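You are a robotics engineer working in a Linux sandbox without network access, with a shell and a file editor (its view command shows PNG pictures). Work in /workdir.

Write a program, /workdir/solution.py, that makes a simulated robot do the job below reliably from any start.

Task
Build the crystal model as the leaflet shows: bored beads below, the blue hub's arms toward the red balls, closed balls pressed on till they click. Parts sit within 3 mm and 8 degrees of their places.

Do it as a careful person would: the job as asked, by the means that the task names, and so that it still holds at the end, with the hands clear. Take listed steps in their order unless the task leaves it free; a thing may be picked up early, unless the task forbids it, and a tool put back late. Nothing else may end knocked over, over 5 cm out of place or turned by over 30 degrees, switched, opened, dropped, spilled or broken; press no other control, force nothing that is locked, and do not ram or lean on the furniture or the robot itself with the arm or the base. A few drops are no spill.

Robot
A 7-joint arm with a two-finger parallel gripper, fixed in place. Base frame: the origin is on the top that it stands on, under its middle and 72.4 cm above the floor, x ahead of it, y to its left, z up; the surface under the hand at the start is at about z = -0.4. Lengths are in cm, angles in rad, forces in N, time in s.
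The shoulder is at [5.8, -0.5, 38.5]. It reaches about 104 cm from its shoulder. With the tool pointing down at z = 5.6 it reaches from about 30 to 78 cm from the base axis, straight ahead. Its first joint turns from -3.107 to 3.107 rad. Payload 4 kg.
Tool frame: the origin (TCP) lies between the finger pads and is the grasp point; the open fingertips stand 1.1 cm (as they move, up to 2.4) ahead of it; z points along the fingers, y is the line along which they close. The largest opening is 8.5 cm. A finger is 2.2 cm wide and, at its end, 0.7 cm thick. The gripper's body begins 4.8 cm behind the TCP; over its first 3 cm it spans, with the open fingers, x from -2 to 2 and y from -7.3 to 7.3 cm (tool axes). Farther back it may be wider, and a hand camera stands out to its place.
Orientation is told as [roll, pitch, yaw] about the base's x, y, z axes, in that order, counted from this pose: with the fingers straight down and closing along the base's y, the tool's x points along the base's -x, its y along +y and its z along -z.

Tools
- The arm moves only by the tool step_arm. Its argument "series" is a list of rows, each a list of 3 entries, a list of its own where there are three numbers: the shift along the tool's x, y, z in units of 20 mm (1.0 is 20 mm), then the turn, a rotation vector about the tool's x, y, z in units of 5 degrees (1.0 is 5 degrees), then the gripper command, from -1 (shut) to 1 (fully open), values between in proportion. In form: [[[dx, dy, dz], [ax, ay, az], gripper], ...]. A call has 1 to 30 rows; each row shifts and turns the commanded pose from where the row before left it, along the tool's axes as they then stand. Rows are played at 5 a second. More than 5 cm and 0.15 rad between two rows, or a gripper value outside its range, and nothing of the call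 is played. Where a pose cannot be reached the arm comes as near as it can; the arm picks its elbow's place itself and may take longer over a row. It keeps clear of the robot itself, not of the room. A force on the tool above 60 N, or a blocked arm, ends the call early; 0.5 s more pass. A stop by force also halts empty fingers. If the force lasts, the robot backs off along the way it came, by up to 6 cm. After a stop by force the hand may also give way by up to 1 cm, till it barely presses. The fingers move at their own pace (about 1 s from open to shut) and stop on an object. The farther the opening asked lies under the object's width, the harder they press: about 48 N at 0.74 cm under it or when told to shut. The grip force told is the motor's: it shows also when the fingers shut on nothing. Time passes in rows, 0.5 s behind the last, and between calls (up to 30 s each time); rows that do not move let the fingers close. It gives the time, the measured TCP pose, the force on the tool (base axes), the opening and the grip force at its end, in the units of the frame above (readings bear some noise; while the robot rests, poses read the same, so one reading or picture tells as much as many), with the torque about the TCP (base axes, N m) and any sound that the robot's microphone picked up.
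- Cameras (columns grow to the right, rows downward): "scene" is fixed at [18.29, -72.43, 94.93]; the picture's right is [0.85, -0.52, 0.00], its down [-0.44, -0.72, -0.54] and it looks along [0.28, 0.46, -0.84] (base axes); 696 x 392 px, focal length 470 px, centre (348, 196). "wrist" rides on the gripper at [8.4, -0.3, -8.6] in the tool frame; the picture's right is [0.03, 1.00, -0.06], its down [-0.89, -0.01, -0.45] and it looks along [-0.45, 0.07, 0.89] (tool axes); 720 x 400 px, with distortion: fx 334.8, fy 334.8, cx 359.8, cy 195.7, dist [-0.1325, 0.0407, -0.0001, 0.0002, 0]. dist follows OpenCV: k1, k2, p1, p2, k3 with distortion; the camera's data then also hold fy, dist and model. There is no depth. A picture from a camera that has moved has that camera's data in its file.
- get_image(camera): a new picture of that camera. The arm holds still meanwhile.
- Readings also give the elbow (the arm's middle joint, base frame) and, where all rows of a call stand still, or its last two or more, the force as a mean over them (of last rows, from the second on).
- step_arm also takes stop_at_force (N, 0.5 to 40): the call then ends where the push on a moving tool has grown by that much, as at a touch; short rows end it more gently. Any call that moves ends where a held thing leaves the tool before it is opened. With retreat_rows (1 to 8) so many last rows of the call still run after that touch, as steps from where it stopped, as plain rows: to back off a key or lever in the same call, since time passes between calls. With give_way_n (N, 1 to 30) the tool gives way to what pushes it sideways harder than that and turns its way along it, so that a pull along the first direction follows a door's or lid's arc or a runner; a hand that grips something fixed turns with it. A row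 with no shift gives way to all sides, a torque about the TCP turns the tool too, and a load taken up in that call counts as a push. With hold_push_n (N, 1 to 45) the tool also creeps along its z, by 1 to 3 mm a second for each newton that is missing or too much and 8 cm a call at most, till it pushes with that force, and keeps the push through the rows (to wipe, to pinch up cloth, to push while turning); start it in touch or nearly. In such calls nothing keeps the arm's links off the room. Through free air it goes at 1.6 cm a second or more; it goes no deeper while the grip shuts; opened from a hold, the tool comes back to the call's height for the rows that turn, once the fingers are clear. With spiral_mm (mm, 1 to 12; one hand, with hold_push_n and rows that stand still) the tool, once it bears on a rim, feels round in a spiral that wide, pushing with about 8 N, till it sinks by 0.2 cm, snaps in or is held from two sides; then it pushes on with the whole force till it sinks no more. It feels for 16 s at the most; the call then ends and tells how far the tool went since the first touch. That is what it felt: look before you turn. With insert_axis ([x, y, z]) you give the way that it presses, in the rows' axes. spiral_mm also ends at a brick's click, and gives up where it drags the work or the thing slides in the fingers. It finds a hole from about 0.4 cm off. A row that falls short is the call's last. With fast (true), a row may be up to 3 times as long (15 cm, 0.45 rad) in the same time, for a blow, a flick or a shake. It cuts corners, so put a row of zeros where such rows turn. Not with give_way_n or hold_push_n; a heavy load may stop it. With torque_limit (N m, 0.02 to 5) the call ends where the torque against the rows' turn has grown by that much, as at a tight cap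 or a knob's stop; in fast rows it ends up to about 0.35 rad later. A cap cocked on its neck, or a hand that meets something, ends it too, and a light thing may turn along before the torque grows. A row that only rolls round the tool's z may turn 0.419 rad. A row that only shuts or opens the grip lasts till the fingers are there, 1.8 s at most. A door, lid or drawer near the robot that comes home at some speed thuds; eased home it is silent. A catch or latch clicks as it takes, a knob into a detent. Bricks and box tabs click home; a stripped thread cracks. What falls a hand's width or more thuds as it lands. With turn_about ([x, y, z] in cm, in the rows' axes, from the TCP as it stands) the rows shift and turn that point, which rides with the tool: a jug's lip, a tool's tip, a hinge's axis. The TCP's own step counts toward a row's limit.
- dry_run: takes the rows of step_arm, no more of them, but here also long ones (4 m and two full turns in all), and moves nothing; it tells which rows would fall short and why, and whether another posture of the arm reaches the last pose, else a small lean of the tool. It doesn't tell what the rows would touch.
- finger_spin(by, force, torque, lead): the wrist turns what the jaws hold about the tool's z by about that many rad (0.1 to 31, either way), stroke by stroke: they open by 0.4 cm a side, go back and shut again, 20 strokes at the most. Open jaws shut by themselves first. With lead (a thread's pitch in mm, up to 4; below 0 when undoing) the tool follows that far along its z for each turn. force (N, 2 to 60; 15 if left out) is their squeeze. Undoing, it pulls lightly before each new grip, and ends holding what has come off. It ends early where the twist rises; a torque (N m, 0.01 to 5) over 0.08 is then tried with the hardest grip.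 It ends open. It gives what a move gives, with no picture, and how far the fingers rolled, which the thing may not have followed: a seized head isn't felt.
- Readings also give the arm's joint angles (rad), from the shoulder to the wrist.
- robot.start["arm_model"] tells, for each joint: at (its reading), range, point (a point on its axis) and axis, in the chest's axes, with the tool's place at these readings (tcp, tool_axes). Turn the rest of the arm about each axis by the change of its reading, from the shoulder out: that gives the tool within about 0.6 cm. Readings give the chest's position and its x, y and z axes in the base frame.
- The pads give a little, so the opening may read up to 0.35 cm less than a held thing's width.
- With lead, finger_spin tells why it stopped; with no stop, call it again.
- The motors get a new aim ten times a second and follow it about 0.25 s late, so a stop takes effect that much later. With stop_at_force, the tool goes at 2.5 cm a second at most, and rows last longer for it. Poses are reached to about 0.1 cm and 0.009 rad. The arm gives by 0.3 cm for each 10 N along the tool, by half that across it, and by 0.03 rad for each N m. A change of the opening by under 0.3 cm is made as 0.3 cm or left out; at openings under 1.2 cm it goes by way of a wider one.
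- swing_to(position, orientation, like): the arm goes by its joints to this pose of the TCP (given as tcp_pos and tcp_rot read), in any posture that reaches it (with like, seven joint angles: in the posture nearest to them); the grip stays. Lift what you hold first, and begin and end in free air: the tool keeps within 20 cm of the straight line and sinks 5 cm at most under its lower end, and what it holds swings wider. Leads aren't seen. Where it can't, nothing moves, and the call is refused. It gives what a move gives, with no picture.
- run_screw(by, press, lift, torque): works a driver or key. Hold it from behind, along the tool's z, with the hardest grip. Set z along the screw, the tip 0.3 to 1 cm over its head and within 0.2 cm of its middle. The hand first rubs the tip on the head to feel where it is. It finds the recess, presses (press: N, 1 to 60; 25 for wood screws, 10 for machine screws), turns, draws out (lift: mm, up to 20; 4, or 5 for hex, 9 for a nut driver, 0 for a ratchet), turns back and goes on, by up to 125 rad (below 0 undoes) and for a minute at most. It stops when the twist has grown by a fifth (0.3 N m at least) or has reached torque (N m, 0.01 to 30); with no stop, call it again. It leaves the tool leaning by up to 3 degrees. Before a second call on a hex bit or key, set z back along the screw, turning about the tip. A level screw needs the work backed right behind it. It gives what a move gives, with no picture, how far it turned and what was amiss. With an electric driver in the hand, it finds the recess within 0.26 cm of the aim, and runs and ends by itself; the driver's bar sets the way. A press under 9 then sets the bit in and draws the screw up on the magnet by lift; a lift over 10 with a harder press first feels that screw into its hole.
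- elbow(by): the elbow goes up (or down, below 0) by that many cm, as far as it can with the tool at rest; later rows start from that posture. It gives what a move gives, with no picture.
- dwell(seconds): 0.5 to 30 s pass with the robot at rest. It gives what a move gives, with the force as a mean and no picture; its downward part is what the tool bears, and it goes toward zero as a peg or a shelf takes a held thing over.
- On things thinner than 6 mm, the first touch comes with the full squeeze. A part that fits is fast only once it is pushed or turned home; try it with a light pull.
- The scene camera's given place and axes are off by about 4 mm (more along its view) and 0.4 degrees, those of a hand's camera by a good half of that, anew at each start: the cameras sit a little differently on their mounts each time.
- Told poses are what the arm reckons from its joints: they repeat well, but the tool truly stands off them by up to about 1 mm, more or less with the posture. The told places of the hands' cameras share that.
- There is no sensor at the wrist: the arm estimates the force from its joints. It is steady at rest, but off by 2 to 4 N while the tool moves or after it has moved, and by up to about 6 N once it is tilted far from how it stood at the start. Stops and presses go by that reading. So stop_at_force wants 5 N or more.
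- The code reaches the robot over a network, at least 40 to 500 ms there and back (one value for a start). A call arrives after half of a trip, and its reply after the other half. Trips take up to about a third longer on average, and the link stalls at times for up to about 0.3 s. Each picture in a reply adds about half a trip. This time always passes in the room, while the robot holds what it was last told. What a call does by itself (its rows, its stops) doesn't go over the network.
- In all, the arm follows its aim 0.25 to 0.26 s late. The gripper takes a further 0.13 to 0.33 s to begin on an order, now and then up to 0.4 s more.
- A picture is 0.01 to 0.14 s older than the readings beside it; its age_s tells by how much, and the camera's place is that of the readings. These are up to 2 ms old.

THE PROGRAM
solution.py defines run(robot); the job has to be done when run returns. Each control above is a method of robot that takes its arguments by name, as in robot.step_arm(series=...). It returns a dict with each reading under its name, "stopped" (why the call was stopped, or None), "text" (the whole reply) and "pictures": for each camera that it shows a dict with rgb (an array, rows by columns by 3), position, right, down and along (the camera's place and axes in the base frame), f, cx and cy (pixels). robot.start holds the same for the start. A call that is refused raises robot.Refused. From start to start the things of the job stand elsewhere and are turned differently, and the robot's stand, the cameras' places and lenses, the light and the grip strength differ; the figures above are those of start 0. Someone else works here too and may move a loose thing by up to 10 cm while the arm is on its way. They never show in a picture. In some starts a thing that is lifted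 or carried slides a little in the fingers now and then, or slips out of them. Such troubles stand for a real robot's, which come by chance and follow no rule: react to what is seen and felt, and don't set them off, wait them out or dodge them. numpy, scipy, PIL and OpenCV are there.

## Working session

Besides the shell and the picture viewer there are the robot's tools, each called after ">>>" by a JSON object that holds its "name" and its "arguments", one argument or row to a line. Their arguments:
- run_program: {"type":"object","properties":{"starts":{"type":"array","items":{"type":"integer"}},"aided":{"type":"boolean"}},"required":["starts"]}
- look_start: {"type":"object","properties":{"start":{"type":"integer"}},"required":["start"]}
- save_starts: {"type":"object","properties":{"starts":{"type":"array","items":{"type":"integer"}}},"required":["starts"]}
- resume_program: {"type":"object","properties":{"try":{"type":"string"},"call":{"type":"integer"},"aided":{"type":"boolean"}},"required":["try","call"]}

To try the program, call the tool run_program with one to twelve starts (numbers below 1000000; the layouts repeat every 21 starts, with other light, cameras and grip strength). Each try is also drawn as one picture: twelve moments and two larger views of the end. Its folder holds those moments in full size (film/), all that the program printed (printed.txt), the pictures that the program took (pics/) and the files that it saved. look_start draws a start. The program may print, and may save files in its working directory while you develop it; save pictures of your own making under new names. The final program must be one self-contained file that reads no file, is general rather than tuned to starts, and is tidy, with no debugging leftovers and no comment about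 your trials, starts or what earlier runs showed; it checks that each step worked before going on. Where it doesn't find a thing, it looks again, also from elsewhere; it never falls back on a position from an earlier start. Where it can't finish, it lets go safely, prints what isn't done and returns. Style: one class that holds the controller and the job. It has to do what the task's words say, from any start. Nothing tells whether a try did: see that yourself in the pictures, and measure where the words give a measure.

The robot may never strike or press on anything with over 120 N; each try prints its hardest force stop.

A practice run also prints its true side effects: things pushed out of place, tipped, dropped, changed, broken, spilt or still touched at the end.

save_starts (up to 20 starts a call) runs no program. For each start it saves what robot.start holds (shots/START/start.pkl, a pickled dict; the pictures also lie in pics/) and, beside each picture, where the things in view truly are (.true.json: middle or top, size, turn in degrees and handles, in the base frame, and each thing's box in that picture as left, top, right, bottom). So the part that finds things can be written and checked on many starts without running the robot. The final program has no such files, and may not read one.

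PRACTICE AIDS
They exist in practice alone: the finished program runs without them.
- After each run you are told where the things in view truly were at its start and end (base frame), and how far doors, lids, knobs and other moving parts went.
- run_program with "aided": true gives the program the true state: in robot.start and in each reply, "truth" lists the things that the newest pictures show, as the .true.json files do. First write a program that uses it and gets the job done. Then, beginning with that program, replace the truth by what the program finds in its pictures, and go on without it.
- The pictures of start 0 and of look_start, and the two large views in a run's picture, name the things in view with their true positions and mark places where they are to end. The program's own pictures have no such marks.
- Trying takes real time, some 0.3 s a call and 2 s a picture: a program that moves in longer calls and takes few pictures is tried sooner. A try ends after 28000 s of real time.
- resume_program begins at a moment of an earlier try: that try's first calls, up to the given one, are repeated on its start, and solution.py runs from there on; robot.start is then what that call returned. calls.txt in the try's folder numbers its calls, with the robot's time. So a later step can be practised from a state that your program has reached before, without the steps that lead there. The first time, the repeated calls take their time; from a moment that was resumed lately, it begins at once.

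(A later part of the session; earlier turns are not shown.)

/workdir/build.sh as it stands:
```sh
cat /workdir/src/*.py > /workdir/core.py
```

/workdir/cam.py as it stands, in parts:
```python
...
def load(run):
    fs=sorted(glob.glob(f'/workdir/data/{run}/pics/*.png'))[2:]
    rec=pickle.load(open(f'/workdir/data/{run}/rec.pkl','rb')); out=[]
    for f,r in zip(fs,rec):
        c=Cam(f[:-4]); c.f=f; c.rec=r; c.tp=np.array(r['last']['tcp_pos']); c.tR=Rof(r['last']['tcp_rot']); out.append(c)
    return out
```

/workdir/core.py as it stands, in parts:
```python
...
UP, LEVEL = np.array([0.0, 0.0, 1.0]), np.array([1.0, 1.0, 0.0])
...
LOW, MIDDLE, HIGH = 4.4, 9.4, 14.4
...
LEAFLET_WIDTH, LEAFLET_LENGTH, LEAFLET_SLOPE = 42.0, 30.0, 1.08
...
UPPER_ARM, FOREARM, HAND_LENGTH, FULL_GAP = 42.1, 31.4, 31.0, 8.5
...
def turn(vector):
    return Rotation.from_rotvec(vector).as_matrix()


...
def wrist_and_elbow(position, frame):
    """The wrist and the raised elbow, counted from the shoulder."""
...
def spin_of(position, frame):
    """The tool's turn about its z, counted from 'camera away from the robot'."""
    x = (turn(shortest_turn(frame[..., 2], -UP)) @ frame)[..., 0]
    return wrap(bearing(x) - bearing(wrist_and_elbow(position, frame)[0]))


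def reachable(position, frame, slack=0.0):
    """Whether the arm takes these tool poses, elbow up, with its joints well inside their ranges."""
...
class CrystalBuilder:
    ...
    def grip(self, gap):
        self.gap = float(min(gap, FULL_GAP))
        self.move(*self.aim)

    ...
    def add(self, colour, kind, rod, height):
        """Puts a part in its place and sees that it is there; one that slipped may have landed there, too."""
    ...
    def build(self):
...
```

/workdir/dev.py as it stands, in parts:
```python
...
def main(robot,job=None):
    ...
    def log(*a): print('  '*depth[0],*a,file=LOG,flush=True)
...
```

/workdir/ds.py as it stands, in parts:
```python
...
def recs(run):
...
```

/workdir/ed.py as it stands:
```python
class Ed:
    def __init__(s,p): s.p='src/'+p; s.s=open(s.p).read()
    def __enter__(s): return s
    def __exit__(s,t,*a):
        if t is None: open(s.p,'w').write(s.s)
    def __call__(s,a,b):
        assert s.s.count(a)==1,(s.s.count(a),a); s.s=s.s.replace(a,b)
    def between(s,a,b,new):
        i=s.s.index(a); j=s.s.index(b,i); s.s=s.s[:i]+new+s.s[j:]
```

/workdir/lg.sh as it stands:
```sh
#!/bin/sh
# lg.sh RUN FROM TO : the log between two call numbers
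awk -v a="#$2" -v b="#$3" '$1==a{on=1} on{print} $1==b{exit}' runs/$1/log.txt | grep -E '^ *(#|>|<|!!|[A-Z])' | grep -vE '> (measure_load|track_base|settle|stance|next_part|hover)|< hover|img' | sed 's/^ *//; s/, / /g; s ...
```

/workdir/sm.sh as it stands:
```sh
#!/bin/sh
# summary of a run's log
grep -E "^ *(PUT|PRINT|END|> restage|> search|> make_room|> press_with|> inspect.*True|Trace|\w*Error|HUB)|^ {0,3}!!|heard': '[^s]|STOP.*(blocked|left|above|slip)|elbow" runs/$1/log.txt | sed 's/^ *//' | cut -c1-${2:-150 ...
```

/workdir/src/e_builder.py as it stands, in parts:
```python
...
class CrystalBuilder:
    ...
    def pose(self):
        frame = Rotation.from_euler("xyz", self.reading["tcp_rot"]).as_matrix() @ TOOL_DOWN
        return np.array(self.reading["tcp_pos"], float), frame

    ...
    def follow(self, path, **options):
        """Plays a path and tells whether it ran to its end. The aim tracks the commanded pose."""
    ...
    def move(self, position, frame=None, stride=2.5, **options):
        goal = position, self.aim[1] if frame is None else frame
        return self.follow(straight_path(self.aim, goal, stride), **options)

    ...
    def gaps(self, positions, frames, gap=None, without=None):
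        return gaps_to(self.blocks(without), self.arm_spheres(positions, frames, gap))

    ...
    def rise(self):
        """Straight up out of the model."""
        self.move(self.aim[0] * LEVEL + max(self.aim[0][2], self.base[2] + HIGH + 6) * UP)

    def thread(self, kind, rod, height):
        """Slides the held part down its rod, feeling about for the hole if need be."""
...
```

>>> {"name": "run_program", "arguments": {
  "starts": [116,122,105,107,113,117],
  "aided": true
}}

```text
start 116: the program ran to its end; ended at 893 s after 576 calls; force stops 0; side effects: none; picture: runs/021_start116/film.png
truly, at the start (base frame, cm): crystal model base middle [44.6, -22.6, 7.1], turned 13.0 degrees; green bead middle [20.0, -40.0, 1.5], turned -58.0 degrees; green bead middle [2.9, -33.6, 1.5], turned -91.0 degrees; green bead middle [35.0, -27.5, 1.5], turned 81.0 degrees; green bead middle [86.6, -26.2, 1.5], turned -111.0 degrees; red bead middle [19.9, -14.5, 1.3], turned -164.0 degrees; blue hub middle [64.8, -36.7, 3.5], turned 134.0 degrees; green ball middle [18.6, -31.0, 2.8], turned 151.0 degrees; green ball middle [12.9, -37.9, 1.6], turned -63.0 degrees; green ball middle [66.2, -10.9, 1.6], turned -11.0 degrees; green ball middle [79.4, -9.8, 1.6], turned -76.0 degrees; red ball middle [37.0, -11.9, 1.3], turned 87.0 degrees; red ball middle [34.3, -34.2, 1.3], turned 11.0 degrees; red ball middle [75.5, -32.6, 1.3], turned 12.0 degrees; red ball middle [18.9, -24.9, 2.5], turned 40.0 degrees; red ball middle [65.3, -18.3, 2.5], turned 37.0 degrees
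truly, at the end (base frame, cm): crystal model base middle [44.4, -22.4, 7.1], turned 13.0 degrees; green bead middle [48.1, -16.4, 4.3], turned 9.0 degrees; green bead middle [38.4, -18.8, 4.3], turned -20.0 degrees; green bead middle [50.5, -26.2, 4.3], turned -30.0 degrees; green bead middle [40.7, -28.4, 4.3], turned -47.0 degrees; red bead middle [44.4, -22.4, 4.3], turned -134.0 degrees; blue hub middle [44.4, -22.5, 9.3], turned 104.0 degrees; green ball middle [38.4, -18.7, 14.4], turned -173.0 degrees; green ball middle [40.7, -28.5, 14.4], turned -22.0 degrees; green ball middle [48.1, -16.4, 14.4], turned -21.0 degrees; green ball middle [50.4, -26.1, 14.4], turned -108.0 degrees; red ball middle [39.5, -23.6, 9.4], turned 55.0 degrees; red ball middle [49.3, -21.3, 9.4], turned 23.0 degrees; red ball middle [44.4, -22.4, 14.4], turned 61.0 degrees; red ball middle [45.6, -27.3, 9.4], turned 130.0 degrees; red ball middle [43.2, -17.6, 9.4], turned 12.0 degrees
The model is built.

start 122: the program ran to its end; ended at 730 s after 555 calls; force stops 0; side effects: none; picture: runs/021_start122/film.png
truly, at the start (base frame, cm): crystal model base middle [27.9, 34.9, 6.7], turned 91.0 degrees; green bead middle [41.0, 27.2, 1.1], turned 81.0 degrees; green bead middle [40.8, 6.9, 1.1], turned 134.0 degrees; green bead middle [38.3, -3.4, 1.1], turned 60.0 degrees; green bead middle [27.9, 5.7, 2.3], turned 10.0 degrees; red bead middle [15.7, 17.7, 0.8], turned 95.0 degrees; blue hub middle [45.0, 54.3, 3.1], turned 80.0 degrees; green ball middle [28.4, 48.9, 2.3], turned -113.0 degrees; green ball middle [39.5, 17.4, 1.1], turned 147.0 degrees; green ball middle [33.5, 78.3, 1.1], turned 29.0 degrees; green ball middle [44.4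, 45.1, 1.1], turned 144.0 degrees; red ball middle [20.1, 51.3, 2.1], turned 57.0 degrees; red ball middle [39.3, 11.2, 0.9], turned -171.0 degrees; red ball middle [41.1, 34.4, 0.9], turned -122.0 degrees; red ball middle [20.8, 18.7, 2.1], turned -76.0 degrees; red ball middle [38.9, 65.5, 0.9], turned -67.0 degrees
truly, at the end (base frame, cm): crystal model base middle [27.9, 34.9, 6.7], turned 91.0 degrees; green bead middle [32.7, 40.0, 3.9], turned 93.0 degrees; green bead middle [22.9, 29.9, 3.9], turned 174.0 degrees; green bead middle [32.9, 30.1, 3.9], turned 135.0 degrees; green bead middle [22.8, 39.8, 3.9], turned 54.0 degrees; red bead middle [27.8, 34.9, 3.9], turned 85.0 degrees; blue hub middle [27.8, 34.9, 8.8], turned 91.0 degrees; green ball middle [32.8, 40.0, 13.9], turned -121.0 degrees; green ball middle [22.9, 29.9, 13.9], turned 177.0 degrees; green ball middle [32.9, 30.0, 13.9], turned 3.0 degrees; green ball middle [22.8, 39.8, 13.9], turned 163.0 degrees; red ball middle [22.9, 34.9, 9.0], turned 73.0 degrees; red ball middle [27.9, 34.9, 14.0], turned 15.0 degrees; red ball middle [32.9, 35.0, 9.0], turned -124.0 degrees; red ball middle [27.8, 39.9, 9.0], turned -138.0 degrees; red ball middle [27.9, 29.9, 9.0], turned -52.0 degrees
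The model is built.

start 105: the program ran to its end; ended at 758 s after 596 calls; force stops 0; side effects: none; picture: runs/021_start105/film.png
truly, at the start (base frame, cm): crystal model base middle [48.7, -30.7, 6.8], turned 172.0 degrees; green bead middle [20.6, -17.0, 2.3], turned 86.0 degrees; green bead middle [33.2, -37.7, 1.1], turned 2.0 degrees; green bead middle [65.2, -26.6, 2.3], turned 82.0 degrees; green bead middle [96.5, -27.3, 1.1], turned 148.0 degrees; red bead middle [13.2, -39.9, 0.9], turned 87.0 degrees; blue hub middle [91.6, -22.3, 3.2], turned 5.0 degrees; green ball middle [25.9, -30.8, 2.4], turned -135.0 degrees; green ball middle [7.6, -23.6, 2.4], turned -45.0 degrees; green ball middle [70.0, -18.0, 1.2], turned -81.0 degrees; green ball middle [62.4, -35.3, 1.2], turned 13.0 degrees; red ball middle [29.8, -12.4, 1.0], turned -34.0 degrees; red ball middle [20.9, -22.2, 2.2], turned -12.0 degrees; red ball middle [27.7, -25.7, 2.2], turned -93.0 degrees; red ball middle [74.2, -22.2, 2.2], turned -93.0 degrees; red ball middle [67.8, -36.9, 1.0], turned -149.0 degrees
truly, at the end (base frame, cm): crystal model base middle [48.6, -30.7, 6.8], turned 172.0 degrees; green bead middle [42.9, -34.8, 4.0], turned 70.0 degrees; green bead middle [44.4, -25.0, 4.0], turned 25.0 degrees; green bead middle [52.8, -36.3, 4.0], turned 65.0 degrees; green bead middle [54.2, -26.5, 4.0], turned 18.0 degrees; red bead middle [48.5, -30.7, 4.0], turned 131.0 degrees; blue hub middle [48.6, -30.7, 8.9], turned -8.0 degrees; green ball middle [42.9, -34.9, 14.0], turned -123.0 degrees; green ball middle [54.3, -26.5, 14.0], turned 12.0 degrees; green ball middle [52.8, -36.4, 14.0], turned -102.0 degrees; green ball middle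 [44.4, -25.0, 14.0], turned 11.0 degrees; red ball middle [47.9, -35.6, 9.0], turned -75.0 degrees; red ball middle [48.6, -30.7, 14.0], turned -1.0 degrees; red ball middle [43.6, -29.9, 9.0], turned -147.0 degrees; red ball middle [53.5, -31.4, 9.0], turned -170.0 degrees; red ball middle [49.3, -25.7, 9.0], turned -126.0 degrees
The model is built.

start 107: the program ran to its end; ended at 878 s after 656 calls; force stops 0; side effects: none; picture: runs/021_start107/film.png
truly, at the start (base frame, cm): crystal model base middle [31.6, -31.1, 6.6], turned -21.0 degrees; green bead middle [-8.8, -23.4, 1.0], turned 77.0 degrees; green bead middle [15.8, -17.4, 1.0], turned -45.0 degrees; green bead middle [26.4, -43.8, 1.0], turned -124.0 degrees; green bead middle [68.8, -51.8, 1.0], turned -130.0 degrees; red bead middle [1.0, -26.1, 2.0], turned -70.0 degrees; blue hub middle [48.6, -49.9, 3.0], turned 87.0 degrees; green ball middle [12.1, -41.7, 1.0], turned -148.0 degrees; green ball middle [-8.2, -35.3, 1.0], turned -48.0 degrees; green ball middle [70.3, -31.1, 1.0], turned -79.0 degrees; green ball middle [59.0, -50.3, 1.0], turned -30.0 degrees; red ball middle [14.5, -33.3, 2.0], turned 76.0 degrees; red ball middle [-1.0, -38.6, 0.8], turned 166.0 degrees; red ball middle [42.9, -30.4, 0.8], turned -117.0 degrees; red ball middle [62.0, -38.7, 2.0], turned 73.0 degrees; red ball middle [58.4, -34.7, 2.0], turned 68.0 degrees
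truly, at the end (base frame, cm): crystal model base middle [31.6, -30.9, 6.6], turned -21.0 degrees; green bead middle [34.6, -37.4, 3.8], turned 134.0 degrees; green bead middle [25.1, -33.8, 3.8], turned -35.0 degrees; green bead middle [28.8, -24.5, 3.8], turned -128.0 degrees; green bead middle [38.1, -28.1, 3.8], turned -147.0 degrees; red bead middle [31.7, -30.9, 3.8], turned 6.0 degrees; blue hub middle [31.6, -30.9, 8.7], turned 68.0 degrees; green ball middle [28.7, -24.4, 13.9], turned -113.0 degrees; green ball middle [38.1, -28.0, 13.9], turned 26.0 degrees; green ball middle [34.5, -37.4, 13.9], turned -105.0 degrees; green ball middle [25.2, -33.8, 13.9], turned -45.0 degrees; red ball middle [33.4, -26.2, 8.9], turned 110.0 degrees; red ball middle [31.6, -30.9, 13.9], turned -168.0 degrees; red ball middle [36.3, -32.7, 8.9], turned 135.0 degrees; red ball middle [29.8, -35.6, 8.9], turned 67.0 degrees; red ball middle [27.0, -29.1, 8.9], turned 41.0 degrees
The model is built.

start 113: the program ran to its end; ended at 31 s after 30 calls; force stops 0; side effects: none; picture: runs/021_start113/film.png
truly, at the start (base frame, cm): crystal model base middle [43.7, -7.2, 7.1], turned -127.0 degrees; green bead middle [17.4, -22.4, 2.6], turned -52.0 degrees; green bead middle [8.6, -30.1, 1.4], turned 154.0 degrees; green bead middle [32.2, -24.5, 1.4], turned -130.0 degrees; green bead middle [67.1, 28.9, 1.4], turned -41.0 degrees; red bead middle [24.4, -1.4, 1.2], turned -167.0 degrees; blue hub middle [67.2, 1.2, 3.4], turned 165.0 degrees; green ball middle [13.6, -33.9, 1.5], turned -174.0 degrees; green ball middle [22.4, -30.0, 1.5], turned 93.0 degrees; green ball middle [79.6, 19.0, 1.4], turned 130.0 degrees; green ball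 middle [73.5, 8.0, 1.5], turned -74.0 degrees; red ball middle [23.7, -15.1, 2.5], turned -49.0 degrees; red ball middle [5.5, -31.0, 1.3], turned -130.0 degrees; red ball middle [55.7, 0.1, 2.5], turned 162.0 degrees; red ball middle [56.1, 20.9, 1.3], turned -118.0 degrees; red ball middle [51.4, 17.2, 1.3], turned 72.0 degrees
truly, at the end (base frame, cm): crystal model base middle [43.7, -7.2, 7.1], turned -127.0 degrees; green bead middle [17.4, -22.4, 2.6], turned -52.0 degrees; green bead middle [8.6, -30.1, 1.4], turned 154.0 degrees; green bead middle [32.2, -24.5, 1.4], turned -130.0 degrees; green bead middle [67.1, 28.9, 1.4], turned -41.0 degrees; red bead middle [24.4, -1.4, 1.2], turned -167.0 degrees; blue hub middle [67.2, 1.2, 3.4], turned 165.0 degrees; green ball middle [13.6, -33.9, 1.5], turned -174.0 degrees; green ball middle [22.4, -30.0, 1.5], turned 93.0 degrees; green ball middle [79.6, 19.0, 1.4], turned 130.0 degrees; green ball middle [73.5, 8.0, 1.5], turned -74.0 degrees; red ball middle [23.7, -15.1, 2.5], turned -49.0 degrees; red ball middle [5.5, -31.0, 1.3], turned -130.0 degrees; red ball middle [55.7, 0.1, 2.5], turned 162.0 degrees; red ball middle [56.1, 20.9, 1.3], turned -118.0 degrees; red ball middle [51.4, 17.2, 1.3], turned 72.0 degrees
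Not done: the base was not found; no red bead on the rod at (0, 0); no green bead on the r

start 117: the program ran to its end; ended at 23 s after 30 calls; force stops 0; side effects: none; picture: runs/021_start117/film.png
truly, at the start (base frame, cm): crystal model base middle [38.5, 14.2, 6.9], turned -139.0 degrees; green bead middle [23.6, -5.8, 2.4], turned -101.0 degrees; green bead middle [39.5, -8.2, 1.2], turned -106.0 degrees; green bead middle [22.2, -24.3, 1.2], turned 80.0 degrees; green bead middle [54.6, 31.2, 1.2], turned -30.0 degrees; red bead middle [17.9, 5.4, 1.0], turned -126.0 degrees; blue hub middle [61.1, 35.4, 3.3], turned -48.0 degrees; green ball middle [49.4, 20.1, 2.5], turned -132.0 degrees; green ball middle [29.7, -18.0, 1.3], turned 59.0 degrees; green ball middle [68.6, 14.0, 1.3], turned -84.0 degrees; green ball middle [30.9, -6.8, 2.5], turned 76.0 degrees; red ball middle [8.8, -22.6, 1.1], turned -156.0 degrees; red ball middle [32.6, 1.1, 1.1], turned 171.0 degrees; red ball middle [57.1, 27.5, 2.3], turned -109.0 degrees; red ball middle [18.0, -14.2, 2.3], turned 118.0 degrees; red ball middle [56.5, 4.7, 1.1], turned -149.0 degrees
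truly, at the end (base frame, cm): crystal model base middle [38.5, 14.2, 6.9], turned -139.0 degrees; green bead middle [23.6, -5.8, 2.4], turned -101.0 degrees; green bead middle [39.5, -8.2, 1.2], turned -106.0 degrees; green bead middle [22.2, -24.3, 1.2], turned 80.0 degrees; green bead middle [54.6, 31.2, 1.2], turned -30.0 degrees; red bead middle [17.9, 5.4, 1.0], turned -126.0 degrees; blue hub middle [61.1, 35.4, 3.3], turned -48.0 degrees; green ball middle [49.4, 20.1, 2.5], turned -132.0 degrees; green ball middle [29.7, -18.0, 1.3], turned 59.0 degrees; green ball middle [68.6, 14.0, 1.3], turned -84.0 degrees; green ball middle [30.9, -6.8, 2.5], turned 76.0 degrees; red ball middle [8.8, -22.6, 1.1], turned -156.0 degrees; red ball middle [32.6, 1.1, 1.1], turned 171.0 degrees; red ball middle [57.1, 27.5, 2.3], turned -109.0 degrees; red ball middle [18.0, -14.2, 2.3], turned 118.0 degrees; red ball middle [56.5, 4.7, 1.1], turned -149.0 degrees
Not done: the base was not found; no red bead on the rod at (0, 0); no green bead on the r
```

```bash
cd /workdir && cat > br.sh <<'E'
#!/bin/sh
# br.sh NNN : a very brief summary of all tries of one run
for d in runs/$1_*; do echo "== $(basename $d) fingertips $(grep -c '> press_with' $d/log.txt) $(grep -h 'END' $d/log.txt)"
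sh sm.sh $(basename $d) 130 | grep -vE "elbow|HUB|fingertips|inspect|END|is built" | sed 's/  */ /g; s/err \[[^]]*\]//; s/PUT.*tilt/ ->/; s/> restage/R/' | uniq | tr '\n' ';' | cut -c1-${2:-900}; echo; done
E
sh br.sh 021
```

```text
== 021_start105 fingertips 1  END built 15 cpu 34
!! a part is not where it was;R <green [ 96.34 -27.33 1.07] n4 hole 87 d0 f1>;> make_room <green [ 96.34 -27.33 1.07] n4 hole 87 d0 f1>;R <blue [ 91.55 -22.34 3.16] n5 hole None d0 f0>; -> 0;R <green [ 96.38 -27.37 1.1 ] n7 hole 87 d0 f2>; -> 90;R <green [ 60.08 -17.39 1.04] n3 hole 86 d0 f3>; -> 0;!! a part is not where it was;

== 021_start107 fingertips 0  END built 15 cpu 37
R <green [ 68.7 -51.92 0.9 ] n4 hole 3 d0 f1>; -> 0;!! a part does not lie as it seemed to;!! a red ball does not go on its rod; -> 61;R <red [ 42.87 -30.49 0.79] n10 hole 54 d0 f2>; -> 71;R <red [ 37.31 -47.34 0.81] n5 hole 105 d0 f3>; -> 0;R <red [ 2.49 -37.58 0.81] n7 hole 117 d0 f2>; -> 0;

== 021_start113 fingertips 0  END built 0 cpu 21
!! the base was not found;PRINT Not done: the base was not found; no red bead on the rod at (0, 0); no green bead on the rod at (5, 5); no green bead on the;

== 021_start116 fingertips 2  END built 15 cpu 35
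R <green [ 86.67 -26.21 1.38] n4 hole 3 d0 f1>; -> 0;R <green [ 34.98 -27.54 1.52] n10 hole 70 d0 f1>; -> 72;R <green [ 27.68 -37.43 1.56] n2 hole 69 d0 f2>; -> 0;R <red [ 75.49 -32.58 1.27] n6 hole None d0 f1>; -> 0;

== 021_start117 fingertips 0  END built 0 cpu 21
!! the base was not found;PRINT Not done: the base was not found; no red bead on the rod at (0, 0); no green bead on the rod at (5, 5); no green bead on the;

== 021_start122 fingertips 3  END built 15 cpu 34
R <red [39.41 11.23 0.95] n8 hole 107 d0 f1>; -> 0;R <green [33.65 78.34 1.01] n8 hole None d0 f1>; -> 0;
```

```bash
cd /workdir && cat > t15.py <<'E'
from ds import *
for run in ('runs/021_start113','runs/021_start117'):
    r=recs(run)[0]; print(r.p,r.reading['tcp_rot'],r.reading['joint angles'],K.reachable(r.p,r.R,.25),K.spin_of(r.p,r.R),K.wrist_and_elbow(r.p,r.R))
for s in range(40):
    try: st=pickle.load(open(f'shots/{s}/start.pkl','rb'))
    except Exception: continue
    p=np.array(st['tcp_pos']); R=Rot.from_euler('xyz',st['tcp_rot']).as_matrix()@K.TOOL_DOWN
    if s<21: print(s,p.round(),'%.2f'%K.spin_of(p,R),'%.2f'%st['joint angles'][6],int(K.reachable(p,R,.25)),end='; ')
E
python t15.py
```

```text
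[51.42 -1.04 32.04] [0.0, -0.002, -0.002] [-0.723, 0.768, -1.272, 1.58, 0.747, 1.358, 2.505] False -3.120670702279085 (array([45.36, -1.04, 24.54]), array([17.2 , -0.39, 38.42]))
[54.29 -0.83 27.48] [0.0, 0.0, -0.002] [-0.576, 0.747, -0.976, 1.557, 0.649, 1.192, 2.616] False -3.1264065222734985 (array([48.29, -0.83, 19.98]), array([21.43, -0.37, 36.24]))
0 [ 42. -26.  33.] -2.53 -2.39 1; 1 [ 43. -29.  34.] -2.48 -2.39 1; 2 [ 31. -48.  25.] -2.06 -1.93 1; 3 [47. 28. 35.] 2.54 2.46 1; 4 [54.  6. 32.] 3.01 2.52 0; 5 [ 44. -32.  30.] -2.43 -2.35 1; 6 [ 26. -45.  25.] -1.98 -1.94 1; 7 [ 39. -32.  25.] -2.38 -2.32 1; 8 [53. 13. 33.] 2.87 2.48 1; 9 [54. -4. 26.] -3.07 -2.61 0; 10 [ 21. -47.  25.] -1.87 -1.82 1; 11 [ 27. -34.  28.] -2.12 -2.07 1; 12 [53. -7. 32.] -2.99 -2.56 1; 13 [34. 31. 31.] 2.31 2.25 1; 14 [ 56. -26.  29.] -2.66 -2.39 1; 15 [54.  5. 27.] 3.03 2.44 0; 16 [ 30. -45.  25.] -2.06 -2.02 1; 18 [ 42. -35.  34.] -2.37 -2.33 1; 19 [ 47. -31.  31.] -2.50 -2.35 1; 20 [ 35. -27.  34.] -2.39 -2.34 1; 
```

```bash
cd /workdir && python - <<'E'
from ed import Ed
with Ed('e_builder.py') as r:
    r("self.aim, self.gap, self.clicked = self.pose(), FULL_GAP, False","self.aim, self.arrival, self.gap, self.clicked = self.pose(), None, FULL_GAP, False")
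    r("""            if not reachable(*sweep, slack=0.25).all() or self.gaps(*sweep).min() < 2.2:
""","""            easy = reachable(*sweep, slack=0.25)
            if not easy[np.argmax(easy):].all() or self.gaps(*sweep).min() < 2.2:
""")
    r("""        if not all(self.follow(path) for path in paths):
            raise RuntimeError("the arm was stopped on its way")
        return True
""",'''        self.arrival = None
        if not all(self.follow(path) for path in paths):
            raise RuntimeError("the arm was stopped on its way")
        self.arrival = goal
        return True

    def unwind(self):
        """Rises over the leaflet's height and turns the last joint back from the end of its range."""
        self.rise(LEAFLET_LENGTH + 3)
        wound = self.reading["joint angles"][6]
        self.move(self.aim[0], turn((np.clip(wound, -1.5, 1.5) - wound) * UP) @ self.aim[1])
''')
    r.between("    def rise(self):","    def thread(","")
    r("""    def route(self, goal):""",'''    def rise(self, height=HIGH + 6):
        """Straight up to this height, or out of the model."""
        self.move(self.aim[0] * LEVEL + max(self.aim[0][2], self.table + height) * UP)

    def route(self, goal):''')
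    r("""        views = []
        for turned in (0.0, 1.0, -1.0):""","""        self.unwind()
        views = []
        for turned in (0.0, 1.0, -1.0):""")
    r('''        """After a failed step: sets down what is held."""
''','''        """After a failed step: backs out of a tight spot and sets down what is held."""
        if self.arrival and self.route(self.arrival) is None:
            self.move(*self.arrival, stop_at_force=9)
''')
E
sh build.sh
```

```text
(no output)
```

>>> {"name": "run_program", "arguments": {
  "starts": [113,117],
  "aided": true
}}

```text
start 113: the program ran to its end; ended at 876 s after 615 calls; force stops 0; side effects: none; picture: runs/022_start113/film.png
truly, at the start (base frame, cm): crystal model base middle [43.7, -7.2, 7.1], turned -127.0 degrees; green bead middle [17.4, -22.4, 2.6], turned -52.0 degrees; green bead middle [8.6, -30.1, 1.4], turned 154.0 degrees; green bead middle [32.2, -24.5, 1.4], turned -130.0 degrees; green bead middle [67.1, 28.9, 1.4], turned -41.0 degrees; red bead middle [24.4, -1.4, 1.2], turned -167.0 degrees; blue hub middle [67.2, 1.2, 3.4], turned 165.0 degrees; green ball middle [13.6, -33.9, 1.5], turned -174.0 degrees; green ball middle [22.4, -30.0, 1.5], turned 93.0 degrees; green ball middle [79.6, 19.0, 1.4], turned 130.0 degrees; green ball middle [73.5, 8.0, 1.5], turned -74.0 degrees; red ball middle [23.7, -15.1, 2.5], turned -49.0 degrees; red ball middle [5.5, -31.0, 1.3], turned -130.0 degrees; red ball middle [55.7, 0.1, 2.5], turned 162.0 degrees; red ball middle [56.1, 20.9, 1.3], turned -118.0 degrees; red ball middle [51.4, 17.2, 1.3], turned 72.0 degrees
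truly, at the end (base frame, cm): crystal model base middle [43.7, -7.2, 7.1], turned -127.0 degrees; green bead middle [36.6, -8.2, 4.2], turned -12.0 degrees; green bead middle [50.6, -6.2, 4.2], turned -30.0 degrees; green bead middle [42.7, -0.1, 4.2], turned -102.0 degrees; green bead middle [44.6, -14.2, 4.2], turned -96.0 degrees; red bead middle [43.7, -7.2, 4.2], turned -139.0 degrees; blue hub middle [43.7, -7.2, 9.2], turned 143.0 degrees; green ball middle [44.7, -14.2, 14.3], turned -118.0 degrees; green ball middle [42.7, -0.2, 14.3], turned 154.0 degrees; green ball middle [50.7, -6.2, 14.3], turned 115.0 degrees; green ball middle [36.7, -8.2, 14.3], turned -95.0 degrees; red ball middle [39.7, -4.2, 9.3], turned -8.0 degrees; red ball middle [43.7, -7.2, 14.3], turned -42.0 degrees; red ball middle [46.7, -3.2, 9.3], turned 149.0 degrees; red ball middle [47.7, -10.2, 9.3], turned -138.0 degrees; red ball middle [40.7, -11.2, 9.3], turned 25.0 degrees
The model is built.

start 117: the program ran to its end; ended at 570 s after 485 calls; force stops 0; side effects: none; picture: runs/022_start117/film.png
truly, at the start (base frame, cm): crystal model base middle [38.5, 14.2, 6.9], turned -139.0 degrees; green bead middle [23.6, -5.8, 2.4], turned -101.0 degrees; green bead middle [39.5, -8.2, 1.2], turned -106.0 degrees; green bead middle [22.2, -24.3, 1.2], turned 80.0 degrees; green bead middle [54.6, 31.2, 1.2], turned -30.0 degrees; red bead middle [17.9, 5.4, 1.0], turned -126.0 degrees; blue hub middle [61.1, 35.4, 3.3], turned -48.0 degrees; green ball middle [49.4, 20.1, 2.5], turned -132.0 degrees; green ball middle [29.7, -18.0, 1.3], turned 59.0 degrees; green ball middle [68.6, 14.0, 1.3], turned -84.0 degrees; green ball middle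 [30.9, -6.8, 2.5], turned 76.0 degrees; red ball middle [8.8, -22.6, 1.1], turned -156.0 degrees; red ball middle [32.6, 1.1, 1.1], turned 171.0 degrees; red ball middle [57.1, 27.5, 2.3], turned -109.0 degrees; red ball middle [18.0, -14.2, 2.3], turned 118.0 degrees; red ball middle [56.5, 4.7, 1.1], turned -149.0 degrees
truly, at the end (base frame, cm): crystal model base middle [38.5, 14.2, 6.9], turned -139.0 degrees; green bead middle [38.1, 7.2, 4.1], turned -83.0 degrees; green bead middle [39.0, 21.3, 4.1], turned -68.0 degrees; green bead middle [45.6, 13.8, 4.1], turned 162.0 degrees; green bead middle [31.5, 14.6, 4.1], turned -10.0 degrees; red bead middle [38.5, 14.2, 4.1], turned 178.0 degrees; blue hub middle [38.5, 14.2, 9.0], turned -48.0 degrees; green ball middle [38.9, 21.3, 14.1], turned -122.0 degrees; green ball middle [45.6, 13.8, 14.1], turned 129.0 degrees; green ball middle [38.1, 7.2, 14.1], turned -85.0 degrees; green ball middle [31.4, 14.6, 14.1], turned 120.0 degrees; red ball middle [41.8, 10.5, 9.1], turned -82.0 degrees; red ball middle [42.2, 17.5, 9.1], turned -178.0 degrees; red ball middle [34.8, 10.9, 9.1], turned -148.0 degrees; red ball middle [38.5, 14.2, 14.1], turned 175.0 degrees; red ball middle [35.2, 18.0, 9.1], turned -177.0 degrees
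The model is built.
```

```bash
cd /workdir && sh br.sh 022; sh lg.sh 022_start113 1 8 200
```

```text
== 022_start113 fingertips 2  END built 15 cpu 38
R <green [ 8.53 -30.1 1.42] n8 hole 69 d0 f1>; -> 108;R <green [ 30.04 -25.03 1.43] n6 hole 69 d0 f2>; -> 180;R <green [79.67 18.99 1.49] n7 hole 33 d0 f1>; -> 122;R <green [64.98 1.31 1.48] n2 hole 58 d0 f2>; -> 0;

== 022_start117 fingertips 1  END built 15 cpu 33
R <red [17.92 5.35 1.07] n3 hole 3 d0 f1>; -> 0;R <red [ 18.01 -14.14 2.25] n10 hole None d0 f1>; -> 0;

#1 t1 1 [51.45 -1.04 32.97] [0.0 -0.002 -0.002] F [0.5 0.1 -1.8] g 8.53 0.0 q   
#2 t3 8 [51.44 -1.03 32.92] [-0.002 0.0 -1.018] F [-0.5 1.2 -0.3] g 8.53 0.1 q [-0.6  0.6 -1.   1.6  0.5  1.3  1.7]  
> look_at [  9.42 -32.42   2.  ] 3.82 0.50 42
#4 elbow {'by': 3.9740385284426907} [51.46 -1.05 32.96] [-0.316 0.45 -0.426 1.578 0.195 1.155 1.972] None
#6 t13 30 [6.48 -37.28 32.15] [-0.04 0.195 1.304] F [-0.7 0.2 -1.1] g 8.53 0.1 q [-1.   0.1  0.6  2.1 -0.1  0.8 -0.2]  
#7 t14 2 [2.61 -37.49 32.12] [-0.072 0.192 1.035] F [-1.4 -0.7 -0.9] g 8.53 0.2 q   
```

```bash
cd /workdir && cat > job2.py <<'E'
"""Fault injection, for development only."""
import numpy as np, core as K
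def job(b,log,true):
    done=set(); thread=b.thread; err=b.hub_error
    def once(k):
        if k in done: return False
        done.add(k); log('!! INJECT',k); return True
    def th(kind,rod,height):
        n=len(b.built)
        if n==1 and once('base1'): b.base=b.base+[5,-4,0,0.3]
        if n==8 and once('base8'): b.base=b.base+[-2,1.5,0,-0.1]
        if n==12 and once('base12'): b.base=b.base+[0.6,0.5,0,0.03]
        if kind=='hub' and once('drophub'): b.grip(3.0); b.grip(0.0)
        return thread(kind,rod,height)
    def he(view,centre):
        return err(view,centre)+(0.1 if b.held else 0)
    b.thread=th; b.hub_error=he
    b.build()
E
cat > solution.py <<'E'
import sys
sys.path.insert(0,'/workdir')
import dev, job2
def run(robot):
    dev.main(robot, job2.job)
E
```

```text
(no output)
```

>>> {"name": "run_program", "arguments": {
  "starts": [110,112],
  "aided": true
}}

```text
start 110: the program ran to its end; ended at 1045 s after 742 calls; force stops 0; side effects: none; picture: runs/023_start110/film.png
truly, at the start (base frame, cm): crystal model base middle [45.7, -23.4, 6.8], turned -9.0 degrees; green bead middle [35.2, -12.1, 1.1], turned 151.0 degrees; green bead middle [12.7, -31.3, 1.1], turned 107.0 degrees; green bead middle [31.4, -33.5, 1.1], turned -20.0 degrees; green bead middle [88.4, -33.5, 1.1], turned -13.0 degrees; red bead middle [29.1, -11.2, 0.9], turned -27.0 degrees; blue hub middle [85.3, -23.5, 3.2], turned -25.0 degrees; green ball middle [29.2, -22.9, 2.4], turned -168.0 degrees; green ball middle [77.3, -35.5, 2.4], turned -53.0 degrees; green ball middle [57.5, -38.4, 1.2], turned -41.0 degrees; green ball middle [47.8, -39.1, 1.2], turned -170.0 degrees; red ball middle [23.4, -22.2, 2.2], turned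 -74.0 degrees; red ball middle [4.6, -28.3, 1.0], turned 81.0 degrees; red ball middle [60.4, -25.0, 2.2], turned 168.0 degrees; red ball middle [66.4, -17.8, 1.0], turned -65.0 degrees; red ball middle [25.7, -16.3, 2.2], turned 5.0 degrees
truly, at the end (base frame, cm): crystal model base middle [48.6, -26.5, 6.8], turned -11.0 degrees; green bead middle [52.6, -32.4, 4.0], turned 103.0 degrees; green bead middle [42.8, -30.4, 4.0], turned 154.0 degrees; green bead middle [44.7, -20.6, 4.0], turned 6.0 degrees; green bead middle [54.5, -22.6, 4.0], turned 172.0 degrees; red bead middle [48.6, -26.5, 4.0], turned -45.0 degrees; blue hub middle [48.6, -26.4, 8.9], turned -101.0 degrees; green ball middle [54.5, -22.6, 14.0], turned -139.0 degrees; green ball middle [52.5, -32.4, 14.0], turned -62.0 degrees; green ball middle [42.7, -30.4, 14.0], turned -42.0 degrees; green ball middle [44.7, -20.6, 14.0], turned -156.0 degrees; red ball middle [53.5, -27.5, 9.0], turned -50.0 degrees; red ball middle [47.6, -31.4, 9.0], turned 120.0 degrees; red ball middle [48.6, -26.5, 14.0], turned 159.0 degrees; red ball middle [49.6, -21.6, 9.0], turned -76.0 degrees; red ball middle [43.7, -25.5, 9.0], turned 66.0 degrees
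The model is built.

start 112: the program ran to its end; ended at 796 s after 572 calls; force stops 0; side effects: none; picture: runs/023_start112/film.png
truly, at the start (base frame, cm): crystal model base middle [39.0, -6.8, 7.0], turned -71.0 degrees; green bead middle [16.9, -32.5, 1.4], turned 154.0 degrees; green bead middle [18.2, -2.6, 1.4], turned -88.0 degrees; green bead middle [27.3, -26.0, 1.4], turned 79.0 degrees; green bead middle [16.0, -13.9, 2.6], turned 63.0 degrees; red bead middle [4.0, -28.5, 1.1], turned 21.0 degrees; blue hub middle [61.9, 21.4, 4.6], turned -47.0 degrees; green ball middle [24.1, -11.1, 2.6], turned 93.0 degrees; green ball middle [62.1, 11.0, 2.6], turned -35.0 degrees; green ball middle [76.0, 6.7, 1.4], turned -111.0 degrees; green ball middle [47.3, 13.3, 1.4], turned 74.0 degrees; red ball middle [10.2, -29.5, 2.4], turned 126.0 degrees; red ball middle [17.5, -21.4, 2.4], turned 7.0 degrees; red ball middle [67.0, -1.5, 1.2], turned 33.0 degrees; red ball middle [52.3, 19.1, 1.2], turned -124.0 degrees; red ball middle [57.9, -1.6, 2.4], turned 18.0 degrees
truly, at the end (base frame, cm): crystal model base middle [39.0, -6.8, 7.0], turned -71.0 degrees; green bead middle [32.6, -3.7, 4.2], turned -145.0 degrees; green bead middle [35.9, -13.2, 4.2], turned -83.0 degrees; green bead middle [45.3, -9.9, 4.2], turned 114.0 degrees; green bead middle [42.0, -0.5, 4.2], turned 112.0 degrees; red bead middle [38.9, -6.8, 4.2], turned 95.0 degrees; blue hub middle [38.9, -6.8, 9.1], turned -72.0 degrees; green ball middle [42.0, -0.4, 14.3], turned 124.0 degrees; green ball middle [35.9, -13.2, 14.3], turned -69.0 degrees; green ball middle [45.3, -9.9, 14.3], turned -130.0 degrees; green ball middle [32.6, -3.7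, 14.3], turned 51.0 degrees; red ball middle [40.6, -11.5, 9.3], turned -170.0 degrees; red ball middle [37.3, -2.1, 9.3], turned 77.0 degrees; red ball middle [39.0, -6.8, 14.3], turned 25.0 degrees; red ball middle [34.2, -8.4, 9.3], turned -156.0 degrees; red ball middle [43.7, -5.2, 9.3], turned 62.0 degrees
The model is built.
```

```bash
cd /workdir && sh br.sh 023 1800; grep -h HUB runs/023*/log.txt | sed 's/^ *//' | tr '\n' ';'
```

```text
== 023_start110 fingertips 0  END built 15 cpu 42
!! INJECT base1;!! the base has moved; -> 0;R <green [ 88.47 -33.38 1.05] n4 hole 3 d0 f1>; -> 0;R <blue [ 85.24 -23.47 3.31] n4 hole None d0 f1>; -> 0;!! INJECT drophub;!! a part slipped out of the fingers;> search blue;R <red [ 60.3 -24.88 2.26] n7 hole None d0 f1>;> make_room <red [ 60.3 -24.88 2.26] n7 hole None d0 f1>;!! a part does not show well enough;!! INJECT base8;!! the base has moved; -> 0;!! a part is not where it was;!! INJECT base12;#585 t826 5 [29.18, -22.73, 10.45] [0.0, 0.0, 2.089] F [-1.6, -0.1, -0.4] g 0.0 33.2 q [-0.7 0.6 0.1 2.3 -0.2 0.2 -0.1] STOP s;!! a part slipped out of the fingers;> search green;R <green [ 30.03 -20.42 2.45] n5 hole 54 d0 f1>; -> 0;

== 023_start112 fingertips 1  END built 15 cpu 36
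R <green [18.14 -2.61 1.44] n5 hole 5 d0 f1>; -> 0;!! INJECT base1;!! the base has moved; -> 0;!! INJECT drophub;!! a part slipped out of the fingers;> search blue;!! a part is not where it was;!! INJECT base8;!! the base has moved; -> 0;!! INJECT base12;

HUB [(-11.0, 0), (-101.0, 0)];HUB [(-11.0, 0), (-106.0, 0)];HUB [(-11.0, 0), (-101.0, 0)];HUB [(-11.0, 0), (-101.0, 0)];HUB [(-11.0, 0), (-101.0, 0)];HUB [(-71.0, 0), (-70.0, 0)];HUB [(-71.0, 0), (-75.0, 0)];HUB [(-71.0, 0), (-71.0, 0)];HUB [(-71.0, 0), (-72.0, 0)];HUB [(-71.0, 0), (-72.0, 0)];
```

```bash
cd /workdir && cat > solution.py <<'E'
import sys
sys.path.insert(0,'/workdir')
import dev
def run(robot):
    dev.main(robot)
E
cp solution.py stub.py; rm -rf runs/019* runs/020*
```

```text
(no output)
```

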